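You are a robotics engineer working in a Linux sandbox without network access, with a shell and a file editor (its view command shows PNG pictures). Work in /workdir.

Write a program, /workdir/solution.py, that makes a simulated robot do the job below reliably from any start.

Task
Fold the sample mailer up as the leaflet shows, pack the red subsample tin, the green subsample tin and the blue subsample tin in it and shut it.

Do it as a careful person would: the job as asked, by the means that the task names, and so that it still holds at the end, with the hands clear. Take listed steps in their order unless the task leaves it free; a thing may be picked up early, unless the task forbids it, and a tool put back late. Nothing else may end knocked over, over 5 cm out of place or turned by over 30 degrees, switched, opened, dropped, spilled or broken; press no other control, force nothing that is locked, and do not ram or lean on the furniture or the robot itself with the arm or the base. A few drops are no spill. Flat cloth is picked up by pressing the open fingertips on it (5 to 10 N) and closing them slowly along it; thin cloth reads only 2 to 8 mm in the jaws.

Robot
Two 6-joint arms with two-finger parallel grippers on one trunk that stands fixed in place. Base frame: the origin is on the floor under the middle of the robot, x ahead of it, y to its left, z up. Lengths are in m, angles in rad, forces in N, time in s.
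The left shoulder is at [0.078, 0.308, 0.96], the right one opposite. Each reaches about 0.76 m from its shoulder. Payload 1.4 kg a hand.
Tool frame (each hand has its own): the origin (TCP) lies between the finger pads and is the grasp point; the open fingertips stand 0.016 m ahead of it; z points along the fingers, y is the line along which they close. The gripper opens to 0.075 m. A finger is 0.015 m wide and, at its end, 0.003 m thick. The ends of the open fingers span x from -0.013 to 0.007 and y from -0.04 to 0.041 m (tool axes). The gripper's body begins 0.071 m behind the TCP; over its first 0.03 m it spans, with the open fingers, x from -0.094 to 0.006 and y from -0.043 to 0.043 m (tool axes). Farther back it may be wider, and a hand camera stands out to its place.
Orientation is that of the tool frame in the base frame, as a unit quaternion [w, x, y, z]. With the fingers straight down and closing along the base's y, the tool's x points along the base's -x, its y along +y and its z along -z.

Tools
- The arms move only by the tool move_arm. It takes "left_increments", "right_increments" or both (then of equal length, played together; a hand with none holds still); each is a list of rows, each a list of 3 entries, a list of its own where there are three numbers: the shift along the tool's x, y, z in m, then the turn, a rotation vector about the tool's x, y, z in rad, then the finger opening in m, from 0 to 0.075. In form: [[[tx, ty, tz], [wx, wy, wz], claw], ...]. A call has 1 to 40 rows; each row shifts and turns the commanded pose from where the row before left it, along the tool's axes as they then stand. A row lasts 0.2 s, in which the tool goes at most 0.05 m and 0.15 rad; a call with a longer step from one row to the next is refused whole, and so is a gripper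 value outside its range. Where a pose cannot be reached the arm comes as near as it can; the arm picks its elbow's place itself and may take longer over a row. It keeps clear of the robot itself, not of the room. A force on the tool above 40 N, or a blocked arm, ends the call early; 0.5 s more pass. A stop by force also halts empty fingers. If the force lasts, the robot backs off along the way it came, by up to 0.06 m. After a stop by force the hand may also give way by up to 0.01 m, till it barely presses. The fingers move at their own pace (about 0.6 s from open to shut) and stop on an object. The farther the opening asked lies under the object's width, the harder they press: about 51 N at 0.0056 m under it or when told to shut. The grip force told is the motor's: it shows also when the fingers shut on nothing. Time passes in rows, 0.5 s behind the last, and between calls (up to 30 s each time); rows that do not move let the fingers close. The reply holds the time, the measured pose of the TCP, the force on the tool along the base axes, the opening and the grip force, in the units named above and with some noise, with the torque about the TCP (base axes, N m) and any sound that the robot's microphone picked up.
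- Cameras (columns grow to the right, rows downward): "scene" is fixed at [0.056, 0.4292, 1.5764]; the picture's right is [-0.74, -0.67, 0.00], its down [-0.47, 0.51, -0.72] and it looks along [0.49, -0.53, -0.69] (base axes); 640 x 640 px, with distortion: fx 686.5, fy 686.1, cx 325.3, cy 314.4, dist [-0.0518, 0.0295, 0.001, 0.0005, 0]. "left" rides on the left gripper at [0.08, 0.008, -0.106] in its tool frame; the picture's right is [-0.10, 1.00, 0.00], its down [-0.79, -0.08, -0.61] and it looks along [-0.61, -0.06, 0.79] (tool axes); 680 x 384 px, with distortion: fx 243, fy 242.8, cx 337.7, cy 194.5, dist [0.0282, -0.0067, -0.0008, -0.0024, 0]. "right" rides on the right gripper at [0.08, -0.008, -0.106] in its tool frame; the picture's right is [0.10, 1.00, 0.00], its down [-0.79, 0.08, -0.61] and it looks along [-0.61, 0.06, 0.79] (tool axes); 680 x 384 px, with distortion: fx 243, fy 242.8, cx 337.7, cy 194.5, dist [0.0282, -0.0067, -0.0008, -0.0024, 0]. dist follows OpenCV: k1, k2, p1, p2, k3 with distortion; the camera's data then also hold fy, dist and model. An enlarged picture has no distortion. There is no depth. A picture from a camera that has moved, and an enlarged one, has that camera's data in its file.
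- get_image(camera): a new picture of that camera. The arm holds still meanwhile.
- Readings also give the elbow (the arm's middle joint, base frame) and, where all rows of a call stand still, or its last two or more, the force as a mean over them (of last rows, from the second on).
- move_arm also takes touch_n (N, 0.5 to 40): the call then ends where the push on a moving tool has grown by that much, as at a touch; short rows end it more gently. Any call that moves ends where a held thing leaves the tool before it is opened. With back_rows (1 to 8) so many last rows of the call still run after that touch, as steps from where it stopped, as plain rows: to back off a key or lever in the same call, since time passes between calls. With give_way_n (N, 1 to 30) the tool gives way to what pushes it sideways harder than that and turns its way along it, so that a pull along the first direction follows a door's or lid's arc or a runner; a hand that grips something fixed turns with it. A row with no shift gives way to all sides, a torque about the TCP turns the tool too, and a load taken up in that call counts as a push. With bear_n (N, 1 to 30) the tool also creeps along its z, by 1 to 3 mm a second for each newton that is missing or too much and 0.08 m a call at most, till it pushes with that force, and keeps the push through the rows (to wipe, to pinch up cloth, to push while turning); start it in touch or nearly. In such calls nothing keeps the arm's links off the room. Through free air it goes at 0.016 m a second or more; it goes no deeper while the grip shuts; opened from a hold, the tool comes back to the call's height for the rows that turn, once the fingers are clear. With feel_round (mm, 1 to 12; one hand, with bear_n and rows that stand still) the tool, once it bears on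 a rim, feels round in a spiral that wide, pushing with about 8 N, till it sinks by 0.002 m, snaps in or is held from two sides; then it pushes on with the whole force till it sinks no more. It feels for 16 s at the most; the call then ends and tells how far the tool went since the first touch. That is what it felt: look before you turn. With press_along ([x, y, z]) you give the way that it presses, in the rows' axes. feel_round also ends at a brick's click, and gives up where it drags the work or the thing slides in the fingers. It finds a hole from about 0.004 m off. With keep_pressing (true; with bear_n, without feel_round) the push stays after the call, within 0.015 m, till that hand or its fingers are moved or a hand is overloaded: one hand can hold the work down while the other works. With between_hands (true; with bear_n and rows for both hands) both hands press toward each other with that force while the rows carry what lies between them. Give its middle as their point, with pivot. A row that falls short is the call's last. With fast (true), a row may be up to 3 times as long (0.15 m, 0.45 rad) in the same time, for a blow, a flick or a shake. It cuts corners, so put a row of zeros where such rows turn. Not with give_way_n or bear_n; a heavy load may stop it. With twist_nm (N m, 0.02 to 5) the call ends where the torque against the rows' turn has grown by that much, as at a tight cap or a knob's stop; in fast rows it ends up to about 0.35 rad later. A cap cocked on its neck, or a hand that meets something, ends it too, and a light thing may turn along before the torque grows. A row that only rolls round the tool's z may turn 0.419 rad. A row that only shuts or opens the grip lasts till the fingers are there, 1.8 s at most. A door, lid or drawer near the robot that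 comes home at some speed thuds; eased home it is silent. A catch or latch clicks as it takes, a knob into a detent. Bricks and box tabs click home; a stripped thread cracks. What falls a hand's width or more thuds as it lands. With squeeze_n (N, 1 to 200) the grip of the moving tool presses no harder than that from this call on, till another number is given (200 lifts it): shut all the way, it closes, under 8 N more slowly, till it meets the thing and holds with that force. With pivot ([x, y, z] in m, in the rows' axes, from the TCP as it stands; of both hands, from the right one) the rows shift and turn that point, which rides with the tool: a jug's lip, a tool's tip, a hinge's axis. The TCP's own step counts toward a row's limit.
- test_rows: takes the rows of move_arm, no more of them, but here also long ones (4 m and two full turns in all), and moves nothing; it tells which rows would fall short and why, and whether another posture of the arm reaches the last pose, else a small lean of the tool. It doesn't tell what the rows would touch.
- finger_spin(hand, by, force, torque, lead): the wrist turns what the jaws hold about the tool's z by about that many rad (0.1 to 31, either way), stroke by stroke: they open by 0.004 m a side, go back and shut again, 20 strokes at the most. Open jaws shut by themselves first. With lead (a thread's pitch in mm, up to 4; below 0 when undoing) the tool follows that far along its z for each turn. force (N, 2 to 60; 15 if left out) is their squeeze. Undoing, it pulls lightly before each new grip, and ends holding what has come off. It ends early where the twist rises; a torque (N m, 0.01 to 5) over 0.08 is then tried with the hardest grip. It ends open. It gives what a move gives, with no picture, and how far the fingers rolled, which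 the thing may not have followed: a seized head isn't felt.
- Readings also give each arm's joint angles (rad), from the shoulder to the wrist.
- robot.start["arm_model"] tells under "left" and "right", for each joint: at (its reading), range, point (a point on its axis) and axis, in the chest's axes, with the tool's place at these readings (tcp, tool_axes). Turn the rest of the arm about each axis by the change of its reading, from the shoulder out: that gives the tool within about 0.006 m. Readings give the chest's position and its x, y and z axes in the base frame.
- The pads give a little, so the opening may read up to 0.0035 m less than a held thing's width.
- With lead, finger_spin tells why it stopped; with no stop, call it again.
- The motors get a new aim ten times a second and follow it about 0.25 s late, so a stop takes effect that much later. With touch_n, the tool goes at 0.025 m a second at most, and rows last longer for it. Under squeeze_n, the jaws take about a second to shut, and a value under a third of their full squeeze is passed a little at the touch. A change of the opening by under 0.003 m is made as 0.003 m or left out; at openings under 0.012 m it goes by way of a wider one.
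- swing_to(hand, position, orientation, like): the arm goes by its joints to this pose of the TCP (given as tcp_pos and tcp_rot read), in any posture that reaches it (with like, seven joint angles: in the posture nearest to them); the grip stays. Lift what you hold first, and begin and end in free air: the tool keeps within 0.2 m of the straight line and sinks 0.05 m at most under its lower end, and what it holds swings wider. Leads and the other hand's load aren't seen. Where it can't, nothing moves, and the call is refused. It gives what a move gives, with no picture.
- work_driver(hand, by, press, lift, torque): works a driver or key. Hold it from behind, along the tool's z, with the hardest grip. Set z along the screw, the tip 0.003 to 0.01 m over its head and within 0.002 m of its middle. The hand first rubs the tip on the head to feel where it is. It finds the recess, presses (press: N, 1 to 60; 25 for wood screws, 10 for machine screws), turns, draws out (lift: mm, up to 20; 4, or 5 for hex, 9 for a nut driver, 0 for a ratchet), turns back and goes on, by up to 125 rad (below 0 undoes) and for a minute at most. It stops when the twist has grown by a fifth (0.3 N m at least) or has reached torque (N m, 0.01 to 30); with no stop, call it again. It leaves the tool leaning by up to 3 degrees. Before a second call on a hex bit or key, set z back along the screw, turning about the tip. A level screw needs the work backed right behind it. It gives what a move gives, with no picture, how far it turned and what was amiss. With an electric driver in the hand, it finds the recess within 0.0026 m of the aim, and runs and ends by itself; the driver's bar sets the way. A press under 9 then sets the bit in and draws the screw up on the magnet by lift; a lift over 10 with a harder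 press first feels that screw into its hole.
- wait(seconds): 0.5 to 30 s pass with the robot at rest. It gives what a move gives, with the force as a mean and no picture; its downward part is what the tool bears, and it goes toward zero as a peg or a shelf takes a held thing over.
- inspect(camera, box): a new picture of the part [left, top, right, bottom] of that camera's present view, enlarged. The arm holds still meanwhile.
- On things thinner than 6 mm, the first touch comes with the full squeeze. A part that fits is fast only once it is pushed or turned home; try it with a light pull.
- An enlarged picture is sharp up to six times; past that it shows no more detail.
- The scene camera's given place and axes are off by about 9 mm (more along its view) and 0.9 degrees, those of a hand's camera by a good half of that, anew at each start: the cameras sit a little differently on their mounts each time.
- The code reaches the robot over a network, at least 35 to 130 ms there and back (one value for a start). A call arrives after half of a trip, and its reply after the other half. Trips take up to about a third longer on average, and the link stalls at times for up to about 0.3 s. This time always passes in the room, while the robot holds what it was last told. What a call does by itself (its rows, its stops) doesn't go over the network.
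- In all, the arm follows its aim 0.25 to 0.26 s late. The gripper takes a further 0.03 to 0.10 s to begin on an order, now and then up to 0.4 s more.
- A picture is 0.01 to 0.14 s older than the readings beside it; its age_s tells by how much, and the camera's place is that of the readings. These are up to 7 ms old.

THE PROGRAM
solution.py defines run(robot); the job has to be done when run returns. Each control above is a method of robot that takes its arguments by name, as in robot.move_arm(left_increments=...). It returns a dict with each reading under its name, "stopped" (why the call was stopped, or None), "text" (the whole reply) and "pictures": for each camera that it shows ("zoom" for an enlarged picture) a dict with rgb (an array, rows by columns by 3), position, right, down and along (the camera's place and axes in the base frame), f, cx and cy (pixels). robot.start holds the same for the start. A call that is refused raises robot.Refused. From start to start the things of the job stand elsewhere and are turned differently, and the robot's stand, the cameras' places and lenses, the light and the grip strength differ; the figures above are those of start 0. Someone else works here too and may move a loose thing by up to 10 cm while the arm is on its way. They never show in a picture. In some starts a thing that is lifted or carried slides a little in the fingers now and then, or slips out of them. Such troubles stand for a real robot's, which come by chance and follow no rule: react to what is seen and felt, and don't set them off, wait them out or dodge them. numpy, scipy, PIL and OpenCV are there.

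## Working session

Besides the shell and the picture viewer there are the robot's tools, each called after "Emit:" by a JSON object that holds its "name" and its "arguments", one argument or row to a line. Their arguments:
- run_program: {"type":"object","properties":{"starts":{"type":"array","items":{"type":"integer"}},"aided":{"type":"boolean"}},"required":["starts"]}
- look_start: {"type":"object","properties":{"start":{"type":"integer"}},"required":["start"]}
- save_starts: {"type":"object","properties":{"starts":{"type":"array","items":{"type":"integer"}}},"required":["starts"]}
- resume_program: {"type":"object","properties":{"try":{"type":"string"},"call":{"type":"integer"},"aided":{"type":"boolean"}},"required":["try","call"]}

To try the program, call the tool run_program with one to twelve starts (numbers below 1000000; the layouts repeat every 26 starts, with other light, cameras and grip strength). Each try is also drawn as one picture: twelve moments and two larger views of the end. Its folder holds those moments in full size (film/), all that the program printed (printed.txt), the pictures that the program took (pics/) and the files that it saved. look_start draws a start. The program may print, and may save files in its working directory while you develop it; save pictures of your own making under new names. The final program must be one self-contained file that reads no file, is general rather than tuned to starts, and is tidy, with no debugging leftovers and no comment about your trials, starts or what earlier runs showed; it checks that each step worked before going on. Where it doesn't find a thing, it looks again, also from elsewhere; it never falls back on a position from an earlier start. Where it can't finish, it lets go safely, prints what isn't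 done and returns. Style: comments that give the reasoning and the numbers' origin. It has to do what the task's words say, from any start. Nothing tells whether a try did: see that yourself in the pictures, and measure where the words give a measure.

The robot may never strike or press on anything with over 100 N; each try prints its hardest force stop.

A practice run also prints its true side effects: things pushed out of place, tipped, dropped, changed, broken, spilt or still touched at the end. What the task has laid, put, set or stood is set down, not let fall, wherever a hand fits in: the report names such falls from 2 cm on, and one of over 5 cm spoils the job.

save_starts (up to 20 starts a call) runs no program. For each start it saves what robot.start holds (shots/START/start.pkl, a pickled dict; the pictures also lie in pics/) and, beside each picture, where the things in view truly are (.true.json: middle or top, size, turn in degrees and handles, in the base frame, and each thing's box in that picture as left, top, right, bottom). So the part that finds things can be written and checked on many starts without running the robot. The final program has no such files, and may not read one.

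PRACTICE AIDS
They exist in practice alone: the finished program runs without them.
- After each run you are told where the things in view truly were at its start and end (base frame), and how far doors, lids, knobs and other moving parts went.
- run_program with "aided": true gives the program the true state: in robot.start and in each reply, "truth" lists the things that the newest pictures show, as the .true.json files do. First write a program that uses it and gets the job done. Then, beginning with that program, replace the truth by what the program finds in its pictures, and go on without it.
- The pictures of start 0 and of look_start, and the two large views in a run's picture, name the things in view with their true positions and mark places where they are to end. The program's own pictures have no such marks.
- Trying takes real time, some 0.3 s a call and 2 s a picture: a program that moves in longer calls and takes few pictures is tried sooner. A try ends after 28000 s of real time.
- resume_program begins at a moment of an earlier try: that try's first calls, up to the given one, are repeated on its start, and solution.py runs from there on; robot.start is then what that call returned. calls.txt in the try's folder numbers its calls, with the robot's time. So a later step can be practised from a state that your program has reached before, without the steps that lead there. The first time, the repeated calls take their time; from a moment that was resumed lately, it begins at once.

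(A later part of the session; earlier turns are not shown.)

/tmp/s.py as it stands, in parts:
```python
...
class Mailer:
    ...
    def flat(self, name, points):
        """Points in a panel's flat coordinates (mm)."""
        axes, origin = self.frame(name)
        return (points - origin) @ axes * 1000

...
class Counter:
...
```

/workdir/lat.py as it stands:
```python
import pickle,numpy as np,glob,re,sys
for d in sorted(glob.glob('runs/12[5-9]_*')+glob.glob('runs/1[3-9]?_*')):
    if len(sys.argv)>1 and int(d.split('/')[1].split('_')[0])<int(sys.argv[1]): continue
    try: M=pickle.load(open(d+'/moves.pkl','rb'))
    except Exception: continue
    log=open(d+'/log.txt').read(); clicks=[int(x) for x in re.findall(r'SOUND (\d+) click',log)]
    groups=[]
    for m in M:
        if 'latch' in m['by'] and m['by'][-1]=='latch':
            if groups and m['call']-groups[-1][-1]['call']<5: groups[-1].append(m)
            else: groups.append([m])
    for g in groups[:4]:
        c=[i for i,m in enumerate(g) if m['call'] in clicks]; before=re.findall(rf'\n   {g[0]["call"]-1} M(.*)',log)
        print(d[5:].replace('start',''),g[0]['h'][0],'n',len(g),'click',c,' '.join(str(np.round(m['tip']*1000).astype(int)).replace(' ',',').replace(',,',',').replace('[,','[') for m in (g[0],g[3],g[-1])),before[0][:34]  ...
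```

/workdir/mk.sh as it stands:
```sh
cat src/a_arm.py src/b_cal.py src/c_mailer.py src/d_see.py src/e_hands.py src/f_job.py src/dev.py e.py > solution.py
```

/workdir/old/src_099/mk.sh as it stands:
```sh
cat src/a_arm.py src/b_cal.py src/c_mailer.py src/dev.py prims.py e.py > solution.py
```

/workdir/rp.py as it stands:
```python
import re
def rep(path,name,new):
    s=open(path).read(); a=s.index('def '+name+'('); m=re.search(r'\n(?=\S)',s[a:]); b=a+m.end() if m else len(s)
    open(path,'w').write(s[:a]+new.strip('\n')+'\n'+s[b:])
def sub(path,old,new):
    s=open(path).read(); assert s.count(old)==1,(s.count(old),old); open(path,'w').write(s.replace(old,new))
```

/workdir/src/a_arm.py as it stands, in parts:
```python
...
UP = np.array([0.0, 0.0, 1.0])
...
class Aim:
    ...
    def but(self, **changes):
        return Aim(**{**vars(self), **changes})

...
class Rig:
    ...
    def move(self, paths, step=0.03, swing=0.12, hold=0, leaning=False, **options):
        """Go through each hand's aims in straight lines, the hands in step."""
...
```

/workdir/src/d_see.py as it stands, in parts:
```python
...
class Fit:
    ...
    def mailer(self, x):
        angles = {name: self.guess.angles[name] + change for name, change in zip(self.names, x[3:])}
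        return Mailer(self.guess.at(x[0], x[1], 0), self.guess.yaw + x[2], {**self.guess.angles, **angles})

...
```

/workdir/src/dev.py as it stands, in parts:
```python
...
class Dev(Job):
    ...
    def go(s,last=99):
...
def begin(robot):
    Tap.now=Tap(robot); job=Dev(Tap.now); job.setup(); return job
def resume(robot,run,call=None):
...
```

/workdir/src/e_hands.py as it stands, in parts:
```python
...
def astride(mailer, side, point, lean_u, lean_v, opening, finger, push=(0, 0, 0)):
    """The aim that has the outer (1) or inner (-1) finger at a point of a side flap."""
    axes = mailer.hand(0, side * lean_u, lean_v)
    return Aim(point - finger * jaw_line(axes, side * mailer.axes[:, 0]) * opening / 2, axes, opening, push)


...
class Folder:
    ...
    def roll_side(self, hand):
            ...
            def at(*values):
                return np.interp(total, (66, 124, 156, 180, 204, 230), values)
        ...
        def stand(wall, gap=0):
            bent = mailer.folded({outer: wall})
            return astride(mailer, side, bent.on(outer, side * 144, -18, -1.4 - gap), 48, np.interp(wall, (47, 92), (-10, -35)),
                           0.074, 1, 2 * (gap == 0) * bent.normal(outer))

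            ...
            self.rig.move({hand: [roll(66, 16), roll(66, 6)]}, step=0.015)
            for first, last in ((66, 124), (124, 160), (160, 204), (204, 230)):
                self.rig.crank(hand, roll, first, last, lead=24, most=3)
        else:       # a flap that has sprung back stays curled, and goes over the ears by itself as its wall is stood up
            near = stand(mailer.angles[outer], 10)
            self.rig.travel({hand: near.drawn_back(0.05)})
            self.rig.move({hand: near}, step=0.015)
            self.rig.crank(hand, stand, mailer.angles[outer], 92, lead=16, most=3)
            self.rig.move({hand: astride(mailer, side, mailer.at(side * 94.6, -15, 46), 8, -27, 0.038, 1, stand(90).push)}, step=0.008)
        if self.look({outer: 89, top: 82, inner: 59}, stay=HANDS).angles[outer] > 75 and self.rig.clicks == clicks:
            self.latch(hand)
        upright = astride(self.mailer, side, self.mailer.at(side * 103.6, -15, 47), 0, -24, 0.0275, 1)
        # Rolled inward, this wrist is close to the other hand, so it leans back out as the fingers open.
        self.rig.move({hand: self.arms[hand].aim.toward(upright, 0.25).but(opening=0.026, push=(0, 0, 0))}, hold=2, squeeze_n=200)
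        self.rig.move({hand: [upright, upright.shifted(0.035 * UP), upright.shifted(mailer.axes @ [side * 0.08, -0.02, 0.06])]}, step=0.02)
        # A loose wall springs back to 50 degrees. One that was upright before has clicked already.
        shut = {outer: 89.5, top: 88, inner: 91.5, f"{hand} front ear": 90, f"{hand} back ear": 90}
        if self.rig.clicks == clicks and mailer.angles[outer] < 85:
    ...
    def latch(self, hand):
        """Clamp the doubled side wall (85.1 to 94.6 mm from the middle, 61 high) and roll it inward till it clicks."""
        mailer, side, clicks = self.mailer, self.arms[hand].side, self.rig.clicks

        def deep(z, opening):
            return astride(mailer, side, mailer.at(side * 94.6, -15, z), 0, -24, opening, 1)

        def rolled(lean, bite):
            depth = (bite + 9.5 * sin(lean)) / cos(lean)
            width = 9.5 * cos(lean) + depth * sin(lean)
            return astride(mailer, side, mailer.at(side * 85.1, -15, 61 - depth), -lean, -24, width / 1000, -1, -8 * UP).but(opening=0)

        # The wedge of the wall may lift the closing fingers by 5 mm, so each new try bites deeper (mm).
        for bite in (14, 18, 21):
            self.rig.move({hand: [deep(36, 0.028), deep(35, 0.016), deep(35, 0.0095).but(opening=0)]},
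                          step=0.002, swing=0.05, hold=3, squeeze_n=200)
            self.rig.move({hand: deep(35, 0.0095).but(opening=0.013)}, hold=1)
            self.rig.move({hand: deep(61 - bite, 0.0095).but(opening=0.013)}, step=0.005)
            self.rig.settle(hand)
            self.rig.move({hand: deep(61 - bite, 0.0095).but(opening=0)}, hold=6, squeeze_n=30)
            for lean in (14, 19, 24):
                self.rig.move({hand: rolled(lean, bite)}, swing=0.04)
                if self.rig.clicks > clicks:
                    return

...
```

View /workdir/v/m.png

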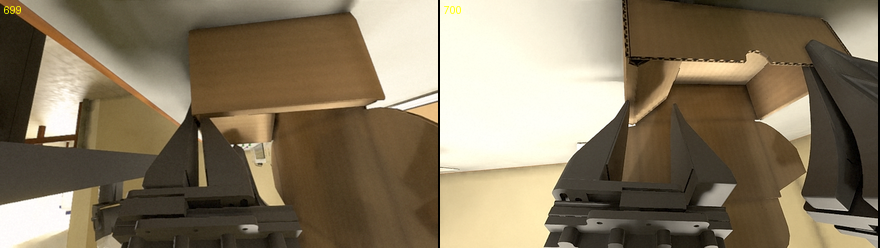

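```bash
cd /workdir && python3 - <<'E'
from rp import sub
sub('src/e_hands.py','''            self.rig.move({hand: astride(mailer, side, mailer.at(side * 94.6, -15, 46), 8, -27, 0.038, 1, stand(90).push)}, step=0.008)
''','''            self.rig.move({hand: [astride(mailer, side, mailer.at(side * 95, -15, z), lean, -29, opening, 1, stand(90).push - force * UP)
                                  for z, lean, opening, force in ((38, 26, 0.056, 0), (34, 8, 0.038, 3))]}, step=0.008)
''')
sub('src/e_hands.py','''        # The wedge of the wall may lift the closing fingers by 5 mm, so each new try bites deeper (mm).
        for bite in (14, 18, 21):
            self.rig.move({hand: [deep(36, 0.028), deep(35, 0.016), deep(35, 0.0095).but(opening=0)]},
                          step=0.002, swing=0.05, hold=3, squeeze_n=200)
''','''        # The fingers have to bite 12 mm deep, and the wedge of the wall lifts them by up to 6 as they close.
        for bite in (18, 22, 16):
            self.rig.move({hand: [deep(36, 0.028), deep(35, 0.016), deep(35, 0.0095).but(opening=0)]},
                          step=0.002, swing=0.05, hold=3, squeeze_n=200)
            if self.mailer.flat("base", self.arms[hand].tip)[2] > 50:       # a finger stands on the wall's top
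                return
''')
E
cat > e.py <<'E'
def run(robot):
    job=resume(robot,'132_start70',490); latch=job.latch; n=Counter()
    def skip(hand):
        n[hand]+=1
        if hand=='left' or n[hand]>2: latch(hand)
    job.latch=skip; job.go(7)
E
sh mk.sh; sed -i 's/for m in (g\[0\],g\[3\],g\[-1\])/for m in (g[0],g[min(3,len(g)-1)],g[-1])/' lat.py
```

```text
(no output)
```

Emit:
{"name": "resume_program", "arguments": {
  "try": "132_start70",
  "call": 490,
  "aided": true
}}

```text
start 70: the program ran to its end; ended at 1029 s after 106 calls; force stops 0; side effects: mailer front is still touched; picture: runs/140_start70/film.png
truly, at the start (base frame, m): sample mailer middle [0.488, -0.065, 0.741], turned 98.0 degrees; subsample tin middle [0.449, 0.197, 0.749], turned -142.0 degrees; sample mailer inside top [0.484, -0.066, 0.743], turned 98.0 degrees; subsample tin middle [0.431, 0.301, 0.749], turned -116.0 degrees; subsample tin middle [0.348, -0.286, 0.749], turned 64.0 degrees; sample mailer right lid wing middle [0.316, 0.016, 0.741], turned to 0.0 degrees (shut 90.0, open 0.0); sample mailer right back ear middle [0.394, 0.036, 0.741], turned to 0.0 degrees (shut 90.0, open 0.0); sample mailer right inner wall middle [0.463, 0.12, 0.741], turned to 0.0 degrees (shut 90.0, open 0.0); sample mailer right wall top middle [0.467, 0.088, 0.741], turned to -0.0 degrees (shut 90.0, open 0.0); sample mailer left lid wing middle [0.343, -0.189, 0.741], turned to 0.0 degrees (shut 90.0, open 0.0); sample mailer right outer wall middle [0.471, 0.056, 0.741], turned to -0.0 degrees (shut 90.0, open 0.0); sample mailer tuck flap middle [0.255, -0.096, 0.741], turned to -0.0 degrees (shut 90.0, open 0.0); sample mailer lid middle [0.33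, -0.086, 0.741], turned to -0.0 degrees (shut 90.0, open 0.0); sample mailer left back ear middle [0.424, -0.187, 0.741], turned to 0.0 degrees (shut 90.0, open 0.0); sample mailer back wall middle [0.408, -0.076, 0.741], turned to -0.0 degrees (shut 90.0, open 0.0); sample mailer right front ear middle [0.551, 0.057, 0.741], turned to -0.0 degrees (shut 90.0, open 0.0)
truly, at the end (base frame, m): sample mailer middle [0.424, -0.022, 0.742], turned -95.0 degrees; subsample tin middle [0.523, 0.323, 0.749], turned -124.0 degrees; sample mailer inside top [0.428, -0.023, 0.743], turned -95.0 degrees; subsample tin middle [0.422, 0.322, 0.749], turned -112.0 degrees; subsample tin middle [0.346, -0.379, 0.749], turned 45.0 degrees; sample mailer left front ear middle [0.403, 0.07, 0.769], turned to 89.4 degrees (shut 90.0, open 0.0); sample mailer left wall top middle [0.432, 0.067, 0.8], turned to 84.7 degrees (shut 90.0, open 0.0); sample mailer left inner wall middle [0.432, 0.064, 0.772], turned to 94.5 degrees (shut 90.0, open 0.0); sample mailer left outer wall middle [0.432, 0.071, 0.771], turned to 89.5 degrees (shut 90.0, open 0.0); sample mailer front wall middle [0.373, -0.018, 0.77], turned to 90.0 degrees (shut 90.0, open 0.0); sample mailer left back ear middle [0.461, 0.065, 0.769], turned to 89.4 degrees (shut 90.0, open 0.0); sample mailer back wall middle [0.476, -0.027, 0.771], turned to 89.2 degrees (shut 90.0, open 0.0); sample mailer left lid wing middle [0.486, 0.076, 0.85], turned to 0.3 degrees (shut 90.0, open 0.0); sample mailer lid middle [0.477, -0.027, 0.85], turned to -0.3 degrees (shut 90.0, open 0.0); sample mailer right front ear middle [0.387, -0.11, 0.769], turned to 89.4 degrees (shut 90.0, open 0.0); sample mailer right inner wall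 middle [0.416, -0.109, 0.772], turned to 96.6 degrees (shut 90.0, open 0.0)
truly, parts that move: sample mailer right lid wing turns from 90 (shut) to 0 (open) degrees: 0 at the start, -6.6 to 0 on the way, -6.6 at the end; sample mailer right back ear turns from 90 (shut) to 0 (open) degrees: 0 at the start, 0 to 90.1 on the way, 89.4 at the end; sample mailer right inner wall turns from 90 (shut) to 0 (open) degrees: 0 at the start, 0 to 111.3 on the way, 96.6 at the end; sample mailer right wall top turns from 90 (shut) to 0 (open) degrees: -0 at the start, -0.3 to 87.5 on the way, 82.7 at the end; sample mailer left lid wing turns from 90 (shut) to 0 (open) degrees: 0 at the start, 0 to 0.3 on the way, 0.3 at the end; sample mailer right outer wall turns from 90 (shut) to 0 (open) degrees: -0 at the start, -0 to 90.5 on the way, 89.6 at the end; sample mailer tuck flap turns from 90 (shut) to 0 (open) degrees: -0 at the start, -0 to -0 on the way, 0 at the end; sample mailer lid turns from 90 (shut) to 0 (open) degrees: -0 at the start, -0.3 to -0 on the way, -0.3 at the end
```

```bash
cd /workdir && cat runs/140*/log.txt | cut -c1-200; python3 lat.py 140
```

```text
490 roll the left inner wall down till it clicks
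   498 M8,-4,1 low=92 lwt=81 liw=52 liw!72 lwt!65 lbe!89  
  SOUND 504 click
   509 M7,-3,1 bw=89 lfe=88 lbe=90 low=89 lwt=83 liw=86 liw!94  
509 raise the right side wall
   515 M5,3,0 lwt=88 liw=92   
   526 M-2,-4,0 fw=88   
   545 M-2,-4,1 rbe=86 row=48 rwt=2 riw=14   
545 roll the right inner wall down till it clicks
   560 M-2,-4,1 row=86 rwt=77 riw=54   
   565 M-2,-4,1 row=51 rwt=43 riw=35   
565 roll the right inner wall down till it clicks
   572 M-3,-5,1 rfe=86 row=91 rwt=78 riw=53   
   577 M-3,-4,1 row=52 rwt=47 riw=34   
577 roll the right inner wall down till it clicks
   584 M-4,-5,1 row=91 rwt=81 riw=59 riw!49  
  SOUND 591 click
   596 M-4,-4,1 rfe=84 rbe=89 row=90 rwt=78 riw=92   
DONE
MB 143 calls 596 pics 22 time 1029 real 253
140_70 l n 5 click [4] [2,0,-2] [-1,1,1] [-1,-2,2] 8,-4,1 low=92 lwt=81 liw=52 liw!72
140_70 r n 5 click [4] [3,5,-1] [0,2,1] [1,4,2] -4,-5,1 row=91 rwt=81 riw=59 riw!4
```

```bash
cd /workdir && cat > e.py <<'E'
def run(robot):
    begin(robot).go()
E
sh mk.sh; python3 mock.py 16,25 f | tail -3; cat odd.py
```

```text
16 ok calls 515 time 1199 rows 3991 pics 108
25 ok calls 485 time 1111 rows 3641 pics 100
"""python3 odd.py run [starts]: only the steps that were repeated or had trouble"""
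import sys,glob,re
for d in sorted(glob.glob(f'runs/{sys.argv[1]}_start*'),key=lambda d:int(d.split('start')[1])):
    if len(sys.argv)>2 and d.split('start')[1] not in sys.argv[2].split(','): continue
    try: L=re.sub(r'\n +',' | ',open(d+'/log.txt').read()).strip().split('\n')
    except OSError: print(d,'no log'); continue
    what=[re.sub(r'^\d+ ','',l.split(' |')[0]) for l in L]; out=[]
    for i,l in enumerate(L):
        l=re.sub(r' \| (grip [^|]*|tins\(\d\)[^|]*|no \w+ \d+ [\d.]+ ?|STOP \d+ row \d+ \(\w+ hand\): the held[^|]*|SOUND \d+ click)','',l); l=re.sub(r' ag0\.[7-9]\d','',l); l=re.sub(r'[rl](wt|iw|be|fe)!\d+ ?','',l) if 'roll' in l else l
        l=re.sub(r'\| SOUND \d+ click ?','',l)
        rep=what.count(what[i])>(2 if 'back ear' in l else 1)
        if rep and sum(w==what[i] for w in what[:i])>=2 and not re.search('TROUBLE|STOP',l): continue
        if rep or re.search(r'TROUBLE|STOP|KEY|SOUND|WIDE|!|FAR| F \d|GIVEN|CRASH|DONE|calls|draw',l): out.append(re.sub(' +',' ',l).replace('leant on something, up to','leant').replace('stopped in ','')[:400])
    print('==',d.split('/')[1],'layout',int(d.split('start')[1])%26); print('\n'.join(out))
```

Emit:
{"name": "run_program", "arguments": {
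  "starts": [94,96,77,120,103,104,105,108,111,113],
  "aided": true
}}

```text
start 94: the program ran to its end; ended at 1463 s after 847 calls; force stops 0; side effects: none; picture: runs/141_start94/film.png
truly, at the start (base frame, m): sample mailer middle [0.463, -0.223, 0.741], turned 165.0 degrees; subsample tin middle [0.456, 0.127, 0.749], turned -116.0 degrees; sample mailer inside top [0.462, -0.227, 0.743], turned 165.0 degrees; subsample tin middle [0.514, -0.038, 0.749], turned -82.0 degrees; subsample tin middle [0.654, -0.468, 0.749], turned 108.0 degrees; sample mailer right back ear middle [0.333, -0.27, 0.741], turned to 0.0 degrees (shut 90.0, open 0.0); sample mailer right lid wing middle [0.321, -0.35, 0.741], turned to 0.0 degrees (shut 90.0, open 0.0); sample mailer right wall top middle [0.313, -0.183, 0.741], turned to -0.0 degrees (shut 90.0, open 0.0); sample mailer right inner wall middle [0.283, -0.174, 0.741], turned to -0.0 degrees (shut 90.0, open 0.0); sample mailer right outer wall middle [0.344, -0.191, 0.741], turned to -0.0 degrees (shut 90.0, open 0.0); sample mailer back wall middle [0.441, -0.301, 0.741], turned to -0.0 degrees (shut 90.0, open 0.0); sample mailer right front ear middle [0.375, -0.118, 0.741], turned to -0.0 degrees (shut 90.0, open 0.0); sample mailer lid middle [0.421, -0.377, 0.741], turned to -0.0 degrees (shut 90.0, open 0.0); sample mailer tuck flap middle [0.401, -0.45, 0.741], turned to -0.0 degrees (shut 90.0, open 0.0); sample mailer front wall middle [0.484, -0.146, 0.741], turned to 0.0 degrees (shut 90.0, open 0.0); sample mailer left lid wing middle [0.52, -0.405, 0.741], turned to 0.0 degrees (shut 90.0, open 0.0)
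truly, at the end (base frame, m): sample mailer middle [0.424, -0.026, 0.741], turned -94.0 degrees; subsample tin middle [0.428, 0.017, 0.752], turned 177.0 degrees; sample mailer inside top [0.428, -0.026, 0.743], turned -94.0 degrees; subsample tin middle [0.426, -0.025, 0.752], turned -30.0 degrees; subsample tin middle [0.421, -0.07, 0.752], turned -141.0 degrees; sample mailer left wall top middle [0.43, 0.064, 0.799], turned to 93.8 degrees (shut 90.0, open 0.0); sample mailer right wall top middle [0.418, -0.116, 0.799], turned to 93.2 degrees (shut 90.0, open 0.0); sample mailer left front ear middle [0.4, 0.066, 0.769], turned to 89.4 degrees (shut 90.0, open 0.0); sample mailer left outer wall middle [0.43, 0.067, 0.771], turned to 89.5 degrees (shut 90.0, open 0.0); sample mailer right front ear middle [0.388, -0.114, 0.769], turned to 89.4 degrees (shut 90.0, open 0.0); sample mailer left inner wall middle [0.429, 0.06, 0.771], turned to 85.5 degrees (shut 90.0, open 0.0); sample mailer right outer wall middle [0.417, -0.119, 0.771], turned to 89.5 degrees (shut 90.0, open 0.0); sample mailer left lid wing middle [0.43, 0.053, 0.776], turned to 97.0 degrees (shut 90.0, open 0.0); sample mailer right inner wall middle [0.418, -0.112, 0.771], turned to 86.1 degrees (shut 90.0, open 0.0); sample mailer right lid wing middle [0.419, -0.106, 0.776], turned to 95.2 degrees (shut 90.0, open 0.0); sample mailer lid middle [0.424, -0.026, 0.797], turned to 91.5 degrees (shut 90.0, open 0.0)
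truly, parts that move: sample mailer right back ear turns from 90 (shut) to 0 (open) degrees: 0 at the start, -73.6 to 139.6 on the way, 89.5 at the end; sample mailer right lid wing turns from 90 (shut) to 0 (open) degrees: 0 at the start, -19.7 to 161.8 on the way, 95.2 at the end; sample mailer right wall top turns from 90 (shut) to 0 (open) degrees: -0 at the start, -1 to 94.9 on the way, 93.2 at the end; sample mailer right inner wall turns from 90 (shut) to 0 (open) degrees: -0 at the start, -0 to 112.2 on the way, 86.1 at the end; sample mailer right outer wall turns from 90 (shut) to 0 (open) degrees: -0 at the start, -0.1 to 90.5 on the way, 89.5 at the end; sample mailer back wall turns from 90 (shut) to 0 (open) degrees: -0 at the start, -0.1 to 161.1 on the way, 91.2 at the end; sample mailer right front ear turns from 90 (shut) to 0 (open) degrees: -0 at the start, -0.1 to 143.3 on the way, 89.4 at the end; sample mailer lid turns from 90 (shut) to 0 (open) degrees: -0 at the start, -51.8 to 91.5 on the way, 91.5 at the end

start 96: the program ran to its end; ended at 1419 s after 817 calls; force stops 0; side effects: none; picture: runs/141_start96/film.png
truly, at the start (base frame, m): sample mailer middle [0.488, -0.065, 0.741], turned 98.0 degrees; subsample tin middle [0.449, 0.198, 0.749], turned -142.0 degrees; sample mailer inside top [0.484, -0.065, 0.743], turned 98.0 degrees; subsample tin middle [0.431, 0.301, 0.749], turned -116.0 degrees; subsample tin middle [0.348, -0.286, 0.749], turned 64.0 degrees; sample mailer lid middle [0.33, -0.086, 0.741], turned to -0.0 degrees (shut 90.0, open 0.0); sample mailer tuck flap middle [0.255, -0.096, 0.741], turned to -0.0 degrees (shut 90.0, open 0.0); sample mailer left lid wing middle [0.343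, -0.189, 0.741], turned to 0.0 degrees (shut 90.0, open 0.0); sample mailer back wall middle [0.408, -0.076, 0.741], turned to -0.0 degrees (shut 90.0, open 0.0); sample mailer right lid wing middle [0.316, 0.016, 0.741], turned to 0.0 degrees (shut 90.0, open 0.0); sample mailer right back ear middle [0.394, 0.036, 0.741], turned to 0.0 degrees (shut 90.0, open 0.0); sample mailer left back ear middle [0.424, -0.187, 0.741], turned to 0.0 degrees (shut 90.0, open 0.0); sample mailer right inner wall middle [0.463, 0.12, 0.741], turned to 0.0 degrees (shut 90.0, open 0.0); sample mailer right wall top middle [0.467, 0.089, 0.741], turned to -0.0 degrees (shut 90.0, open 0.0); sample mailer right outer wall middle [0.471, 0.056, 0.741], turned to -0.0 degrees (shut 90.0, open 0.0); sample mailer left outer wall middle [0.504, -0.186, 0.741], turned to -0.0 degrees (shut 90.0, open 0.0)
truly, at the end (base frame, m): sample mailer middle [0.421, -0.027, 0.741], turned -95.0 degrees; subsample tin middle [0.421, -0.027, 0.752], turned 139.0 degrees; sample mailer inside top [0.425, -0.027, 0.743], turned -95.0 degrees; subsample tin middle [0.423, 0.024, 0.752], turned 152.0 degrees; subsample tin middle [0.414, -0.075, 0.752], turned 147.0 degrees; sample mailer right wall top middle [0.414, -0.117, 0.799], turned to 93.7 degrees (shut 90.0, open 0.0); sample mailer left wall top middle [0.429, 0.063, 0.799], turned to 93.8 degrees (shut 90.0, open 0.0); sample mailer left front ear middle [0.399, 0.065, 0.769], turned to 89.4 degrees (shut 90.0, open 0.0); sample mailer right front ear middle [0.385, -0.115, 0.769], turned to 89.4 degrees (shut 90.0, open 0.0); sample mailer right outer wall middle [0.414, -0.12, 0.771], turned to 89.5 degrees (shut 90.0, open 0.0);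 sample mailer right inner wall middle [0.414, -0.113, 0.771], turned to 85.5 degrees (shut 90.0, open 0.0); sample mailer left outer wall middle [0.429, 0.066, 0.771], turned to 89.5 degrees (shut 90.0, open 0.0); sample mailer right lid wing middle [0.416, -0.108, 0.776], turned to 93.1 degrees (shut 90.0, open 0.0); sample mailer left inner wall middle [0.428, 0.059, 0.771], turned to 85.5 degrees (shut 90.0, open 0.0); sample mailer left lid wing middle [0.429, 0.053, 0.776], turned to 95.3 degrees (shut 90.0, open 0.0); sample mailer lid middle [0.422, -0.027, 0.797], turned to 91.5 degrees (shut 90.0, open 0.0)
truly, parts that move: sample mailer lid turns from 90 (shut) to 0 (open) degrees: -0 at the start, -47.8 to 91.5 on the way, 91.5 at the end; sample mailer tuck flap turns from 90 (shut) to 0 (open) degrees: -0 at the start, -0.3 to 116.1 on the way, 88 at the end; sample mailer left lid wing turns from 90 (shut) to 0 (open) degrees: 0 at the start, -0.1 to 163.1 on the way, 95.3 at the end; sample mailer back wall turns from 90 (shut) to 0 (open) degrees: -0 at the start, -0.1 to 160.6 on the way, 91.2 at the end; sample mailer right lid wing turns from 90 (shut) to 0 (open) degrees: 0 at the start, -22.5 to 162.5 on the way, 93.1 at the end; sample mailer right back ear turns from 90 (shut) to 0 (open) degrees: 0 at the start, -71.7 to 136.6 on the way, 89.5 at the end; sample mailer left back ear turns from 90 (shut) to 0 (open) degrees: 0 at the start, -71.7 to 131.2 on the way, 89.5 at the end; sample mailer right inner wall turns from 90 (shut) to 0 (open) degrees: 0 at the start, 0 to 107.3 on the way, 85.5 at the end

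start 77: the program ran to its end; ended at 1353 s after 786 calls; force stops 0; side effects: none; picture: runs/141_start77/film.png
truly, at the start (base frame, m): sample mailer middle [0.453, -0.077, 0.741], turned -99.0 degrees; subsample tin middle [0.425, 0.196, 0.749], turned -178.0 degrees; sample mailer inside top [0.456, -0.078, 0.743], turned -99.0 degrees; subsample tin middle [0.508, 0.218, 0.749], turned -147.0 degrees; subsample tin middle [0.611, -0.343, 0.749], turned 21.0 degrees; sample mailer right front ear middle [0.357, -0.176, 0.741], turned to -0.0 degrees (shut 90.0, open 0.0); sample mailer front wall middle [0.373, -0.065, 0.741], turned to 0.0 degrees (shut 90.0, open 0.0); sample mailer right outer wall middle [0.434, -0.198, 0.741], turned to -0.0 degrees (shut 90.0, open 0.0); sample mailer right wall top middle [0.429, -0.23, 0.741], turned to -0.0 degrees (shut 90.0, open 0.0); sample mailer right inner wall middle [0.424, -0.261, 0.741], turned to -0.0 degrees (shut 90.0, open 0.0); sample mailer left front ear middle [0.392, 0.046, 0.741], turned to -0.0 degrees (shut 90.0, open 0.0); sample mailer right back ear middle [0.513, -0.2, 0.741], turned to 0.0 degrees (shut 90.0, open 0.0); sample mailer back wall middle [0.532, -0.09, 0.741], turned to -0.0 degrees (shut 90.0, open 0.0); sample mailer left outer wall middle [0.471, 0.044, 0.741], turned to -0.0 degrees (shut 90.0, open 0.0); sample mailer left wall top middle [0.476, 0.076, 0.741], turned to -0.0 degrees (shut 90.0, open 0.0); sample mailer left back ear middle [0.548, 0.022, 0.741], turned to 0.0 degrees (shut 90.0, open 0.0)
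truly, at the end (base frame, m): sample mailer middle [0.43, -0.032, 0.741], turned -93.0 degrees; subsample tin middle [0.432, -0.032, 0.752], turned 105.0 degrees; sample mailer inside top [0.434, -0.033, 0.743], turned -93.0 degrees; subsample tin middle [0.432, 0.011, 0.752], turned 131.0 degrees; subsample tin middle [0.425, -0.081, 0.752], turned 110.0 degrees; sample mailer right wall top middle [0.425, -0.122, 0.799], turned to 93.7 degrees (shut 90.0, open 0.0); sample mailer left wall top middle [0.434, 0.058, 0.799], turned to 94.0 degrees (shut 90.0, open 0.0); sample mailer right front ear middle [0.396, -0.121, 0.769], turned to 89.4 degrees (shut 90.0, open 0.0); sample mailer right outer wall middle [0.425, -0.126, 0.771], turned to 89.5 degrees (shut 90.0, open 0.0); sample mailer right inner wall middle [0.426, -0.119, 0.771], turned to 85.5 degrees (shut 90.0, open 0.0); sample mailer right lid wing middle [0.427, -0.112, 0.776], turned to 95.6 degrees (shut 90.0, open 0.0); sample mailer left front ear middle [0.405, 0.059, 0.769], turned to 89.4 degrees (shut 90.0, open 0.0); sample mailer left outer wall middle [0.434, 0.061, 0.771], turned to 89.5 degrees (shut 90.0, open 0.0); sample mailer left inner wall middle [0.434, 0.054, 0.771], turned to 85.3 degrees (shut 90.0, open 0.0); sample mailer left lid wing middle [0.435, 0.048, 0.776], turned to 94.7 degrees (shut 90.0, open 0.0); sample mailer lid middle [0.43, -0.032, 0.797], turned to 91.5 degrees (shut 90.0, open 0.0)
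truly, parts that move: sample mailer right front ear turns from 90 (shut) to 0 (open) degrees: -0 at the start, -0 to 138.5 on the way, 89.4 at the end; sample mailer front wall turns from 90 (shut) to 0 (open) degrees: 0 at the start, 0 to 104.9 on the way, 89.3 at the end; sample mailer right outer wall turns from 90 (shut) to 0 (open) degrees: -0 at the start, -0.1 to 90.5 on the way, 89.5 at the end; sample mailer right wall top turns from 90 (shut) to 0 (open) degrees: -0 at the start, -0.8 to 94.9 on the way, 93.7 at the end; sample mailer right inner wall turns from 90 (shut) to 0 (open) degrees: -0 at the start, -0 to 111.2 on the way, 85.5 at the end; sample mailer left front ear turns from 90 (shut) to 0 (open) degrees: -0 at the start, -0 to 131.8 on the way, 89.4 at the end; sample mailer right back ear turns from 90 (shut) to 0 (open) degrees: 0 at the start, -71.7 to 140.7 on the way, 89.5 at the end; sample mailer back wall turns from 90 (shut) to 0 (open) degrees: -0 at the start, -0.1 to 160.6 on the way, 91.2 at the end

start 120: the program ran to its end; ended at 1208 s after 732 calls; force stops 1, the hardest at 40 N; side effects: none; picture: runs/141_start120/film.png
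truly, at the start (base frame, m): sample mailer middle [0.463, -0.224, 0.741], turned 165.0 degrees; subsample tin middle [0.456, 0.127, 0.749], turned -116.0 degrees; sample mailer inside top [0.461, -0.227, 0.743], turned 165.0 degrees; subsample tin middle [0.514, -0.038, 0.749], turned -82.0 degrees; subsample tin middle [0.653, -0.468, 0.749], turned 108.0 degrees; sample mailer right back ear middle [0.333, -0.27, 0.741], turned to 0.0 degrees (shut 90.0, open 0.0); sample mailer right wall top middle [0.313, -0.183, 0.741], turned to -0.0 degrees (shut 90.0, open 0.0); sample mailer right outer wall middle [0.344, -0.191, 0.741], turned to -0.0 degrees (shut 90.0, open 0.0); sample mailer right inner wall middle [0.283, -0.174, 0.741], turned to -0.0 degrees (shut 90.0, open 0.0); sample mailer right lid wing middle [0.321, -0.35, 0.741], turned to 0.0 degrees (shut 90.0, open 0.0); sample mailer back wall middle [0.441, -0.301, 0.741], turned to -0.0 degrees (shut 90.0, open 0.0); sample mailer right front ear middle [0.375, -0.118, 0.741], turned to -0.0 degrees (shut 90.0, open 0.0); sample mailer lid middle [0.42, -0.377, 0.741], turned to -0.0 degrees (shut 90.0, open 0.0); sample mailer front wall middle [0.484, -0.146, 0.741], turned to 0.0 degrees (shut 90.0, open 0.0); sample mailer tuck flap middle [0.401, -0.45, 0.741], turned to -0.0 degrees (shut 90.0, open 0.0); sample mailer left back ear middle [0.55, -0.33, 0.741], turned to 0.0 degrees (shut 90.0, open 0.0)
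truly, at the end (base frame, m): sample mailer middle [0.429, -0.036, 0.741], turned -95.0 degrees; subsample tin middle [0.433, 0.005, 0.752], turned 173.0 degrees; sample mailer inside top [0.433, -0.037, 0.743], turned -95.0 degrees; subsample tin middle [0.431, -0.042, 0.752], turned -30.0 degrees; subsample tin middle [0.427, -0.039, 0.771], turned -151.0 degrees; sample mailer left lid wing middle [0.509, 0.06, 0.846], turned to 0.3 degrees (shut 90.0, open 0.0); sample mailer right lid wing middle [0.492, -0.146, 0.845], turned to -5.9 degrees (shut 90.0, open 0.0); sample mailer right wall top middle [0.42, -0.126, 0.799], turned to 94.6 degrees (shut 90.0, open 0.0); sample mailer left wall top middle [0.437, 0.053, 0.799], turned to 94.6 degrees (shut 90.0, open 0.0); sample mailer right outer wall middle [0.42, -0.13, 0.771], turned to 89.5 degrees (shut 90.0, open 0.0); sample mailer left outer wall middle [0.437, 0.057, 0.771], turned to 89.5 degrees (shut 90.0, open 0.0); sample mailer right front ear middle [0.391, -0.123, 0.769], turned to 89.4 degrees (shut 90.0, open 0.0); sample mailer right inner wall middle [0.421, -0.122, 0.771], turned to 84.7 degrees (shut 90.0, open 0.0); sample mailer left inner wall middle [0.436, 0.05, 0.771], turned to 84.7 degrees (shut 90.0, open 0.0); sample mailer left front ear middle [0.408, 0.056, 0.769], turned to 89.4 degrees (shut 90.0, open 0.0); sample mailer right back ear middle [0.45, -0.129, 0.77], turned to 89.4 degrees (shut 90.0, open 0.0)
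truly, parts that move: sample mailer right back ear turns from 90 (shut) to 0 (open) degrees: 0 at the start, -75.5 to 132.4 on the way, 89.4 at the end; sample mailer right wall top turns from 90 (shut) to 0 (open) degrees: -0 at the start, -0.8 to 94.9 on the way, 94.6 at the end; sample mailer right outer wall turns from 90 (shut) to 0 (open) degrees: -0 at the start, -0.1 to 90.5 on the way, 89.5 at the end; sample mailer right inner wall turns from 90 (shut) to 0 (open) degrees: -0 at the start, -0 to 111.3 on the way, 84.7 at the end; sample mailer right lid wing turns from 90 (shut) to 0 (open) degrees: 0 at the start, -23.1 to 27.9 on the way, -5.9 at the end; sample mailer back wall turns from 90 (shut) to 0 (open) degrees: -0 at the start, -0.1 to 161.7 on the way, 88.9 at the end; sample mailer right front ear turns from 90 (shut) to 0 (open) degrees: -0 at the start, -0.1 to 135.8 on the way, 89.4 at the end; sample mailer lid turns from 90 (shut) to 0 (open) degrees: -0 at the start, -46.1 to 6.7 on the way, -20.6 at the end

start 103: the program ran to its end; ended at 1368 s after 773 calls; force stops 0; side effects: none; picture: runs/141_start103/film.png
truly, at the start (base frame, m): sample mailer middle [0.453, -0.077, 0.741], turned -99.0 degrees; subsample tin middle [0.425, 0.196, 0.749], turned -178.0 degrees; sample mailer inside top [0.456, -0.078, 0.743], turned -99.0 degrees; subsample tin middle [0.508, 0.218, 0.749], turned -147.0 degrees; subsample tin middle [0.611, -0.343, 0.749], turned 21.0 degrees; sample mailer left front ear middle [0.392, 0.046, 0.741], turned to -0.0 degrees (shut 90.0, open 0.0); sample mailer left inner wall middle [0.481, 0.107, 0.741], turned to -0.0 degrees (shut 90.0, open 0.0); sample mailer left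 wall top middle [0.476, 0.076, 0.741], turned to -0.0 degrees (shut 90.0, open 0.0); sample mailer right front ear middle [0.357, -0.176, 0.741], turned to -0.0 degrees (shut 90.0, open 0.0); sample mailer left outer wall middle [0.471, 0.044, 0.741], turned to -0.0 degrees (shut 90.0, open 0.0); sample mailer front wall middle [0.373, -0.065, 0.741], turned to 0.0 degrees (shut 90.0, open 0.0); sample mailer right outer wall middle [0.434, -0.198, 0.741], turned to -0.0 degrees (shut 90.0, open 0.0); sample mailer right wall top middle [0.429, -0.23, 0.741], turned to -0.0 degrees (shut 90.0, open 0.0); sample mailer right inner wall middle [0.424, -0.261, 0.741], turned to -0.0 degrees (shut 90.0, open 0.0); sample mailer left back ear middle [0.548, 0.022, 0.741], turned to 0.0 degrees (shut 90.0, open 0.0); sample mailer right back ear middle [0.513, -0.2, 0.741], turned to 0.0 degrees (shut 90.0, open 0.0)
truly, at the end (base frame, m): sample mailer middle [0.425, -0.036, 0.741], turned -94.0 degrees; subsample tin middle [0.425, -0.037, 0.752], turned 104.0 degrees; sample mailer inside top [0.429, -0.036, 0.743], turned -94.0 degrees; subsample tin middle [0.427, 0.01, 0.752], turned 133.0 degrees; subsample tin middle [0.421, -0.089, 0.752], turned 111.0 degrees; sample mailer right wall top middle [0.419, -0.126, 0.799], turned to 93.7 degrees (shut 90.0, open 0.0); sample mailer right front ear middle [0.39, -0.124, 0.769], turned to 89.4 degrees (shut 90.0, open 0.0); sample mailer right outer wall middle [0.419, -0.129, 0.771], turned to 89.5 degrees (shut 90.0, open 0.0); sample mailer left wall top middle [0.432, 0.054, 0.799], turned to 93.9 degrees (shut 90.0, open 0.0); sample mailer right inner wall middle [0.419, -0.122, 0.771], turned to 85.6 degrees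 (shut 90.0, open 0.0); sample mailer right lid wing middle [0.421, -0.115, 0.776], turned to 96.6 degrees (shut 90.0, open 0.0); sample mailer left front ear middle [0.403, 0.056, 0.769], turned to 89.4 degrees (shut 90.0, open 0.0); sample mailer left outer wall middle [0.432, 0.058, 0.771], turned to 89.5 degrees (shut 90.0, open 0.0); sample mailer left inner wall middle [0.432, 0.05, 0.771], turned to 85.4 degrees (shut 90.0, open 0.0); sample mailer left lid wing middle [0.432, 0.044, 0.776], turned to 96.1 degrees (shut 90.0, open 0.0); sample mailer lid middle [0.426, -0.036, 0.797], turned to 91.5 degrees (shut 90.0, open 0.0)
truly, parts that move: sample mailer left front ear turns from 90 (shut) to 0 (open) degrees: -0 at the start, -0 to 134.8 on the way, 89.4 at the end; sample mailer left inner wall turns from 90 (shut) to 0 (open) degrees: -0 at the start, -0 to 110.4 on the way, 85.4 at the end; sample mailer left wall top turns from 90 (shut) to 0 (open) degrees: -0 at the start, -1.1 to 95 on the way, 93.9 at the end; sample mailer right front ear turns from 90 (shut) to 0 (open) degrees: -0 at the start, -0 to 141 on the way, 89.4 at the end; sample mailer left outer wall turns from 90 (shut) to 0 (open) degrees: -0 at the start, -0.1 to 90.5 on the way, 89.5 at the end; sample mailer front wall turns from 90 (shut) to 0 (open) degrees: 0 at the start, 0 to 108.6 on the way, 89.2 at the end; sample mailer right outer wall turns from 90 (shut) to 0 (open) degrees: -0 at the start, -0.1 to 90.5 on the way, 89.5 at the end; sample mailer right wall top turns from 90 (shut) to 0 (open) degrees: -0 at the start, -0.9 to 99 on the way, 93.7 at the end

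start 104: the program ran to its end; ended at 1342 s after 797 calls; force stops 0; side effects: none; picture: runs/141_start104/film.png
truly, at the start (base frame, m): sample mailer middle [0.474, -0.143, 0.741], turned -88.0 degrees; subsample tin middle [0.545, 0.081, 0.749], turned 179.0 degrees; sample mailer inside top [0.478, -0.143, 0.743], turned -88.0 degrees; subsample tin middle [0.511, 0.187, 0.749], turned 0.0 degrees; subsample tin middle [0.594, -0.366, 0.749], turned 173.0 degrees; sample mailer front wall middle [0.394, -0.146, 0.741], turned to -0.0 degrees (shut 90.0, open 0.0); sample mailer right front ear middle [0.398, -0.258, 0.741], turned to -0.0 degrees (shut 90.0, open 0.0); sample mailer left front ear middle [0.392, -0.033, 0.741], turned to -0.0 degrees (shut 90.0, open 0.0); sample mailer right outer wall middle [0.477, -0.266, 0.741], turned to -0.0 degrees (shut 90.0, open 0.0); sample mailer right wall top middle [0.478, -0.298, 0.741], turned to -0.0 degrees (shut 90.0, open 0.0); sample mailer right inner wall middle [0.479, -0.33, 0.741], turned to 0.0 degrees (shut 90.0, open 0.0); sample mailer left outer wall middle [0.47, -0.021, 0.741], turned to -0.0 degrees (shut 90.0, open 0.0); sample mailer left wall top middle [0.469, 0.012, 0.741], turned to -0.0 degrees (shut 90.0, open 0.0); sample mailer back wall middle [0.555, -0.141, 0.741], turned to -0.0 degrees (shut 90.0, open 0.0); sample mailer right back ear middle [0.556, -0.253, 0.741], turned to 0.0 degrees (shut 90.0, open 0.0); sample mailer left inner wall middle [0.469, 0.043, 0.741], turned to -0.0 degrees (shut 90.0, open 0.0)
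truly, at the end (base frame, m): sample mailer middle [0.441, -0.04, 0.741], turned -91.0 degrees; subsample tin middle [0.442, -0.041, 0.752], turned 116.0 degrees; sample mailer inside top [0.445, -0.04, 0.743], turned -91.0 degrees; subsample tin middle [0.439, 0.001, 0.752], turned -78.0 degrees; subsample tin middle [0.442, -0.089, 0.752], turned -77.0 degrees; sample mailer right wall top middle [0.44, -0.13, 0.799], turned to 93.5 degrees (shut 90.0, open 0.0); sample mailer left wall top middle [0.443, 0.05, 0.799], turned to 93.6 degrees (shut 90.0, open 0.0); sample mailer right front ear middle [0.41, -0.129, 0.769], turned to 89.4 degrees (shut 90.0, open 0.0); sample mailer right outer wall middle [0.439, -0.133, 0.771], turned to 89.5 degrees (shut 90.0, open 0.0); sample mailer right inner wall middle [0.44, -0.126, 0.771], turned to 85.8 degrees (shut 90.0, open 0.0); sample mailer right lid wing middle [0.441, -0.12, 0.776], turned to 96.2 degrees (shut 90.0, open 0.0); sample mailer left outer wall middle [0.443, 0.054, 0.771], turned to 89.5 degrees (shut 90.0, open 0.0); sample mailer left inner wall middle [0.443, 0.047, 0.771], turned to 85.7 degrees (shut 90.0, open 0.0); sample mailer left lid wing middle [0.444, 0.041, 0.776], turned to 94.1 degrees (shut 90.0, open 0.0); sample mailer lid middle [0.441, -0.04, 0.797], turned to 91.5 degrees (shut 90.0, open 0.0); sample mailer front wall middle [0.389, -0.039, 0.77], turned to 89.3 degrees (shut 90.0, open 0.0)
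truly, parts that move: sample mailer front wall turns from 90 (shut) to 0 (open) degrees: -0 at the start, -0 to 105 on the way, 89.3 at the end; sample mailer right front ear turns from 90 (shut) to 0 (open) degrees: -0 at the start, -0 to 139.6 on the way, 89.4 at the end; sample mailer left front ear turns from 90 (shut) to 0 (open) degrees: -0 at the start, -0 to 135.5 on the way, 89.4 at the end; sample mailer right outer wall turns from 90 (shut) to 0 (open) degrees: -0 at the start, -0.1 to 90.5 on the way, 89.5 at the end; sample mailer right wall top turns from 90 (shut) to 0 (open) degrees: -0 at the start, -0.6 to 99.2 on the way, 93.5 at the end; sample mailer right inner wall turns from 90 (shut) to 0 (open) degrees: 0 at the start, 0 to 110.9 on the way, 85.8 at the end; sample mailer left outer wall turns from 90 (shut) to 0 (open) degrees: -0 at the start, -0.1 to 90.5 on the way, 89.5 at the end; sample mailer left wall top turns from 90 (shut) to 0 (open) degrees: -0 at the start, -1 to 95 on the way, 93.6 at the end

start 105: the program ran to its end; ended at 1400 s after 798 calls; force stops 0; side effects: none; picture: runs/141_start105/film.png
truly, at the start (base frame, m): sample mailer middle [0.463, 0.139, 0.741], turned -122.0 degrees; subsample tin middle [0.721, 0.241, 0.749], turned -27.0 degrees; sample mailer inside top [0.466, 0.137, 0.743], turned -122.0 degrees; subsample tin middle [0.544, 0.466, 0.749], turned 164.0 degrees; subsample tin middle [0.571, -0.214, 0.749], turned 26.0 degrees; sample mailer right inner wall middle [0.364, -0.019, 0.741], turned to -0.0 degrees (shut 90.0, open 0.0); sample mailer right wall top middle [0.381, 0.008, 0.741], turned to -0.0 degrees (shut 90.0, open 0.0); sample mailer right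 front ear middle [0.336, 0.086, 0.741], turned to -0.0 degrees (shut 90.0, open 0.0); sample mailer right outer wall middle [0.398, 0.035, 0.741], turned to -0.0 degrees (shut 90.0, open 0.0); sample mailer front wall middle [0.395, 0.182, 0.741], turned to 0.0 degrees (shut 90.0, open 0.0); sample mailer left front ear middle [0.455, 0.277, 0.741], turned to -0.0 degrees (shut 90.0, open 0.0); sample mailer right back ear middle [0.47, 0.002, 0.741], turned to 0.0 degrees (shut 90.0, open 0.0); sample mailer left outer wall middle [0.528, 0.243, 0.741], turned to -0.0 degrees (shut 90.0, open 0.0); sample mailer left wall top middle [0.545, 0.271, 0.741], turned to -0.0 degrees (shut 90.0, open 0.0); sample mailer right lid wing middle [0.544, -0.033, 0.741], turned to 0.0 degrees (shut 90.0, open 0.0); sample mailer left inner wall middle [0.562, 0.297, 0.741], turned to -0.0 degrees (shut 90.0, open 0.0)
truly, at the end (base frame, m): sample mailer middle [0.413, -0.04, 0.741], turned -95.0 degrees; subsample tin middle [0.412, -0.042, 0.752], turned -119.0 degrees; sample mailer inside top [0.417, -0.04, 0.743], turned -95.0 degrees; subsample tin middle [0.419, 0.005, 0.752], turned 50.0 degrees; subsample tin middle [0.409, -0.086, 0.752], turned 97.0 degrees; sample mailer right wall top middle [0.405, -0.129, 0.799], turned to 93.5 degrees (shut 90.0, open 0.0); sample mailer left wall top middle [0.421, 0.05, 0.799], turned to 93.6 degrees (shut 90.0, open 0.0); sample mailer right outer wall middle [0.404, -0.133, 0.771], turned to 89.5 degrees (shut 90.0, open 0.0); sample mailer right front ear middle [0.375, -0.127, 0.769], turned to 89.4 degrees (shut 90.0, open 0.0); sample mailer right inner wall middle [0.405, -0.126, 0.771], turned to 85.8 degrees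 (shut 90.0, open 0.0); sample mailer right lid wing middle [0.407, -0.12, 0.776], turned to 93.2 degrees (shut 90.0, open 0.0); sample mailer left front ear middle [0.392, 0.053, 0.769], turned to 89.4 degrees (shut 90.0, open 0.0); sample mailer left outer wall middle [0.422, 0.054, 0.771], turned to 89.5 degrees (shut 90.0, open 0.0); sample mailer left inner wall middle [0.421, 0.046, 0.771], turned to 85.7 degrees (shut 90.0, open 0.0); sample mailer left lid wing middle [0.422, 0.042, 0.776], turned to 91.0 degrees (shut 90.0, open 0.0); sample mailer lid middle [0.413, -0.04, 0.797], turned to 91.5 degrees (shut 90.0, open 0.0)
truly, parts that move: sample mailer right inner wall turns from 90 (shut) to 0 (open) degrees: -0 at the start, -0 to 111.9 on the way, 85.8 at the end; sample mailer right wall top turns from 90 (shut) to 0 (open) degrees: -0 at the start, -0.7 to 95 on the way, 93.5 at the end; sample mailer right front ear turns from 90 (shut) to 0 (open) degrees: -0 at the start, -0 to 137.3 on the way, 89.4 at the end; sample mailer right outer wall turns from 90 (shut) to 0 (open) degrees: -0 at the start, -0.1 to 90.4 on the way, 89.5 at the end; sample mailer front wall turns from 90 (shut) to 0 (open) degrees: 0 at the start, 0 to 103.5 on the way, 89.3 at the end; sample mailer left front ear turns from 90 (shut) to 0 (open) degrees: -0 at the start, -0 to 139.1 on the way, 89.4 at the end; sample mailer right back ear turns from 90 (shut) to 0 (open) degrees: 0 at the start, -28.5 to 138.3 on the way, 89.5 at the end; sample mailer left outer wall turns from 90 (shut) to 0 (open) degrees: -0 at the start, -0.1 to 90.5 on the way, 89.5 at the end

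start 108: the program ran to its end; ended at 1407 s after 828 calls; force stops 0; side effects: none; picture: runs/141_start108/film.png
truly, at the start (base frame, m): sample mailer middle [0.371, -0.073, 0.741], turned -80.0 degrees; subsample tin middle [0.492, 0.24, 0.749], turned 175.0 degrees; sample mailer inside top [0.375, -0.073, 0.743], turned -80.0 degrees; subsample tin middle [0.472, 0.141, 0.749], turned 151.0 degrees; subsample tin middle [0.467, -0.323, 0.749], turned -48.0 degrees; sample mailer right outer wall middle [0.393, -0.194, 0.741], turned to -0.0 degrees (shut 90.0, open 0.0); sample mailer right front ear middle [0.313, -0.198, 0.741], turned to -0.0 degrees (shut 90.0, open 0.0); sample mailer right wall top middle [0.399, -0.226, 0.741], turned to -0.0 degrees (shut 90.0, open 0.0); sample mailer right inner wall middle [0.404, -0.257, 0.741], turned to -0.0 degrees (shut 90.0, open 0.0); sample mailer front wall middle [0.292, -0.088, 0.741], turned to 0.0 degrees (shut 90.0, open 0.0); sample mailer right back ear middle [0.469, -0.17, 0.741], turned to 0.0 degrees (shut 90.0, open 0.0); sample mailer back wall middle [0.451, -0.059, 0.741], turned to -0.0 degrees (shut 90.0, open 0.0); sample mailer left front ear middle [0.274, 0.023, 0.741], turned to -0.0 degrees (shut 90.0, open 0.0); sample mailer right lid wing middle [0.547, -0.147, 0.741], turned to 0.0 degrees (shut 90.0, open 0.0); sample mailer left wall top middle [0.344, 0.079, 0.741], turned to -0.0 degrees (shut 90.0, open 0.0); sample mailer left inner wall middle [0.338, 0.11, 0.741], turned to -0.0 degrees (shut 90.0, open 0.0)
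truly, at the end (base frame, m): sample mailer middle [0.405, -0.034, 0.741], turned -95.0 degrees; subsample tin middle [0.406, -0.036, 0.752], turned 98.0 degrees; sample mailer inside top [0.409, -0.034, 0.743], turned -95.0 degrees; subsample tin middle [0.407, 0.014, 0.752], turned 30.0 degrees; subsample tin middle [0.399, -0.083, 0.752], turned 39.0 degrees; sample mailer right wall top middle [0.397, -0.124, 0.799], turned to 93.2 degrees (shut 90.0, open 0.0); sample mailer left wall top middle [0.414, 0.056, 0.799], turned to 93.2 degrees (shut 90.0, open 0.0); sample mailer right outer wall middle [0.396, -0.127, 0.771], turned to 89.5 degrees (shut 90.0, open 0.0); sample mailer right front ear middle [0.367, -0.121, 0.769], turned to 89.4 degrees (shut 90.0, open 0.0); sample mailer right inner wall middle [0.397, -0.12, 0.771], turned to 86.1 degrees (shut 90.0, open 0.0); sample mailer left front ear middle [0.384, 0.058, 0.769], turned to 89.4 degrees (shut 90.0, open 0.0); sample mailer right lid wing middle [0.399, -0.114, 0.776], turned to 94.5 degrees (shut 90.0, open 0.0); sample mailer left outer wall middle [0.414, 0.059, 0.771], turned to 89.5 degrees (shut 90.0, open 0.0); sample mailer left inner wall middle [0.413, 0.052, 0.771], turned to 86.1 degrees (shut 90.0, open 0.0); sample mailer left lid wing middle [0.414, 0.046, 0.776], turned to 94.9 degrees (shut 90.0, open 0.0); sample mailer lid middle [0.406, -0.034, 0.797], turned to 91.5 degrees (shut 90.0, open 0.0)
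truly, parts that move: sample mailer right outer wall turns from 90 (shut) to 0 (open) degrees: -0 at the start, -0.1 to 90.4 on the way, 89.5 at the end; sample mailer right front ear turns from 90 (shut) to 0 (open) degrees: -0 at the start, -0 to 142 on the way, 89.4 at the end; sample mailer right wall top turns from 90 (shut) to 0 (open) degrees: -0 at the start, -1 to 94.9 on the way, 93.2 at the end; sample mailer right inner wall turns from 90 (shut) to 0 (open) degrees: -0 at the start, -0 to 111.1 on the way, 86.1 at the end; sample mailer front wall turns from 90 (shut) to 0 (open) degrees: 0 at the start, 0 to 102.3 on the way, 89.3 at the end; sample mailer right back ear turns from 90 (shut) to 0 (open) degrees: 0 at the start, -70.5 to 138.6 on the way, 89.5 at the end; sample mailer back wall turns from 90 (shut) to 0 (open) degrees: -0 at the start, -0.1 to 160.2 on the way, 91.2 at the end; sample mailer left front ear turns from 90 (shut) to 0 (open) degrees: -0 at the start, -0 to 142.7 on the way, 89.4 at the end

start 111: the program ran to its end; ended at 1391 s after 629 calls; force stops 0; side effects: none; picture: runs/141_start111/film.png
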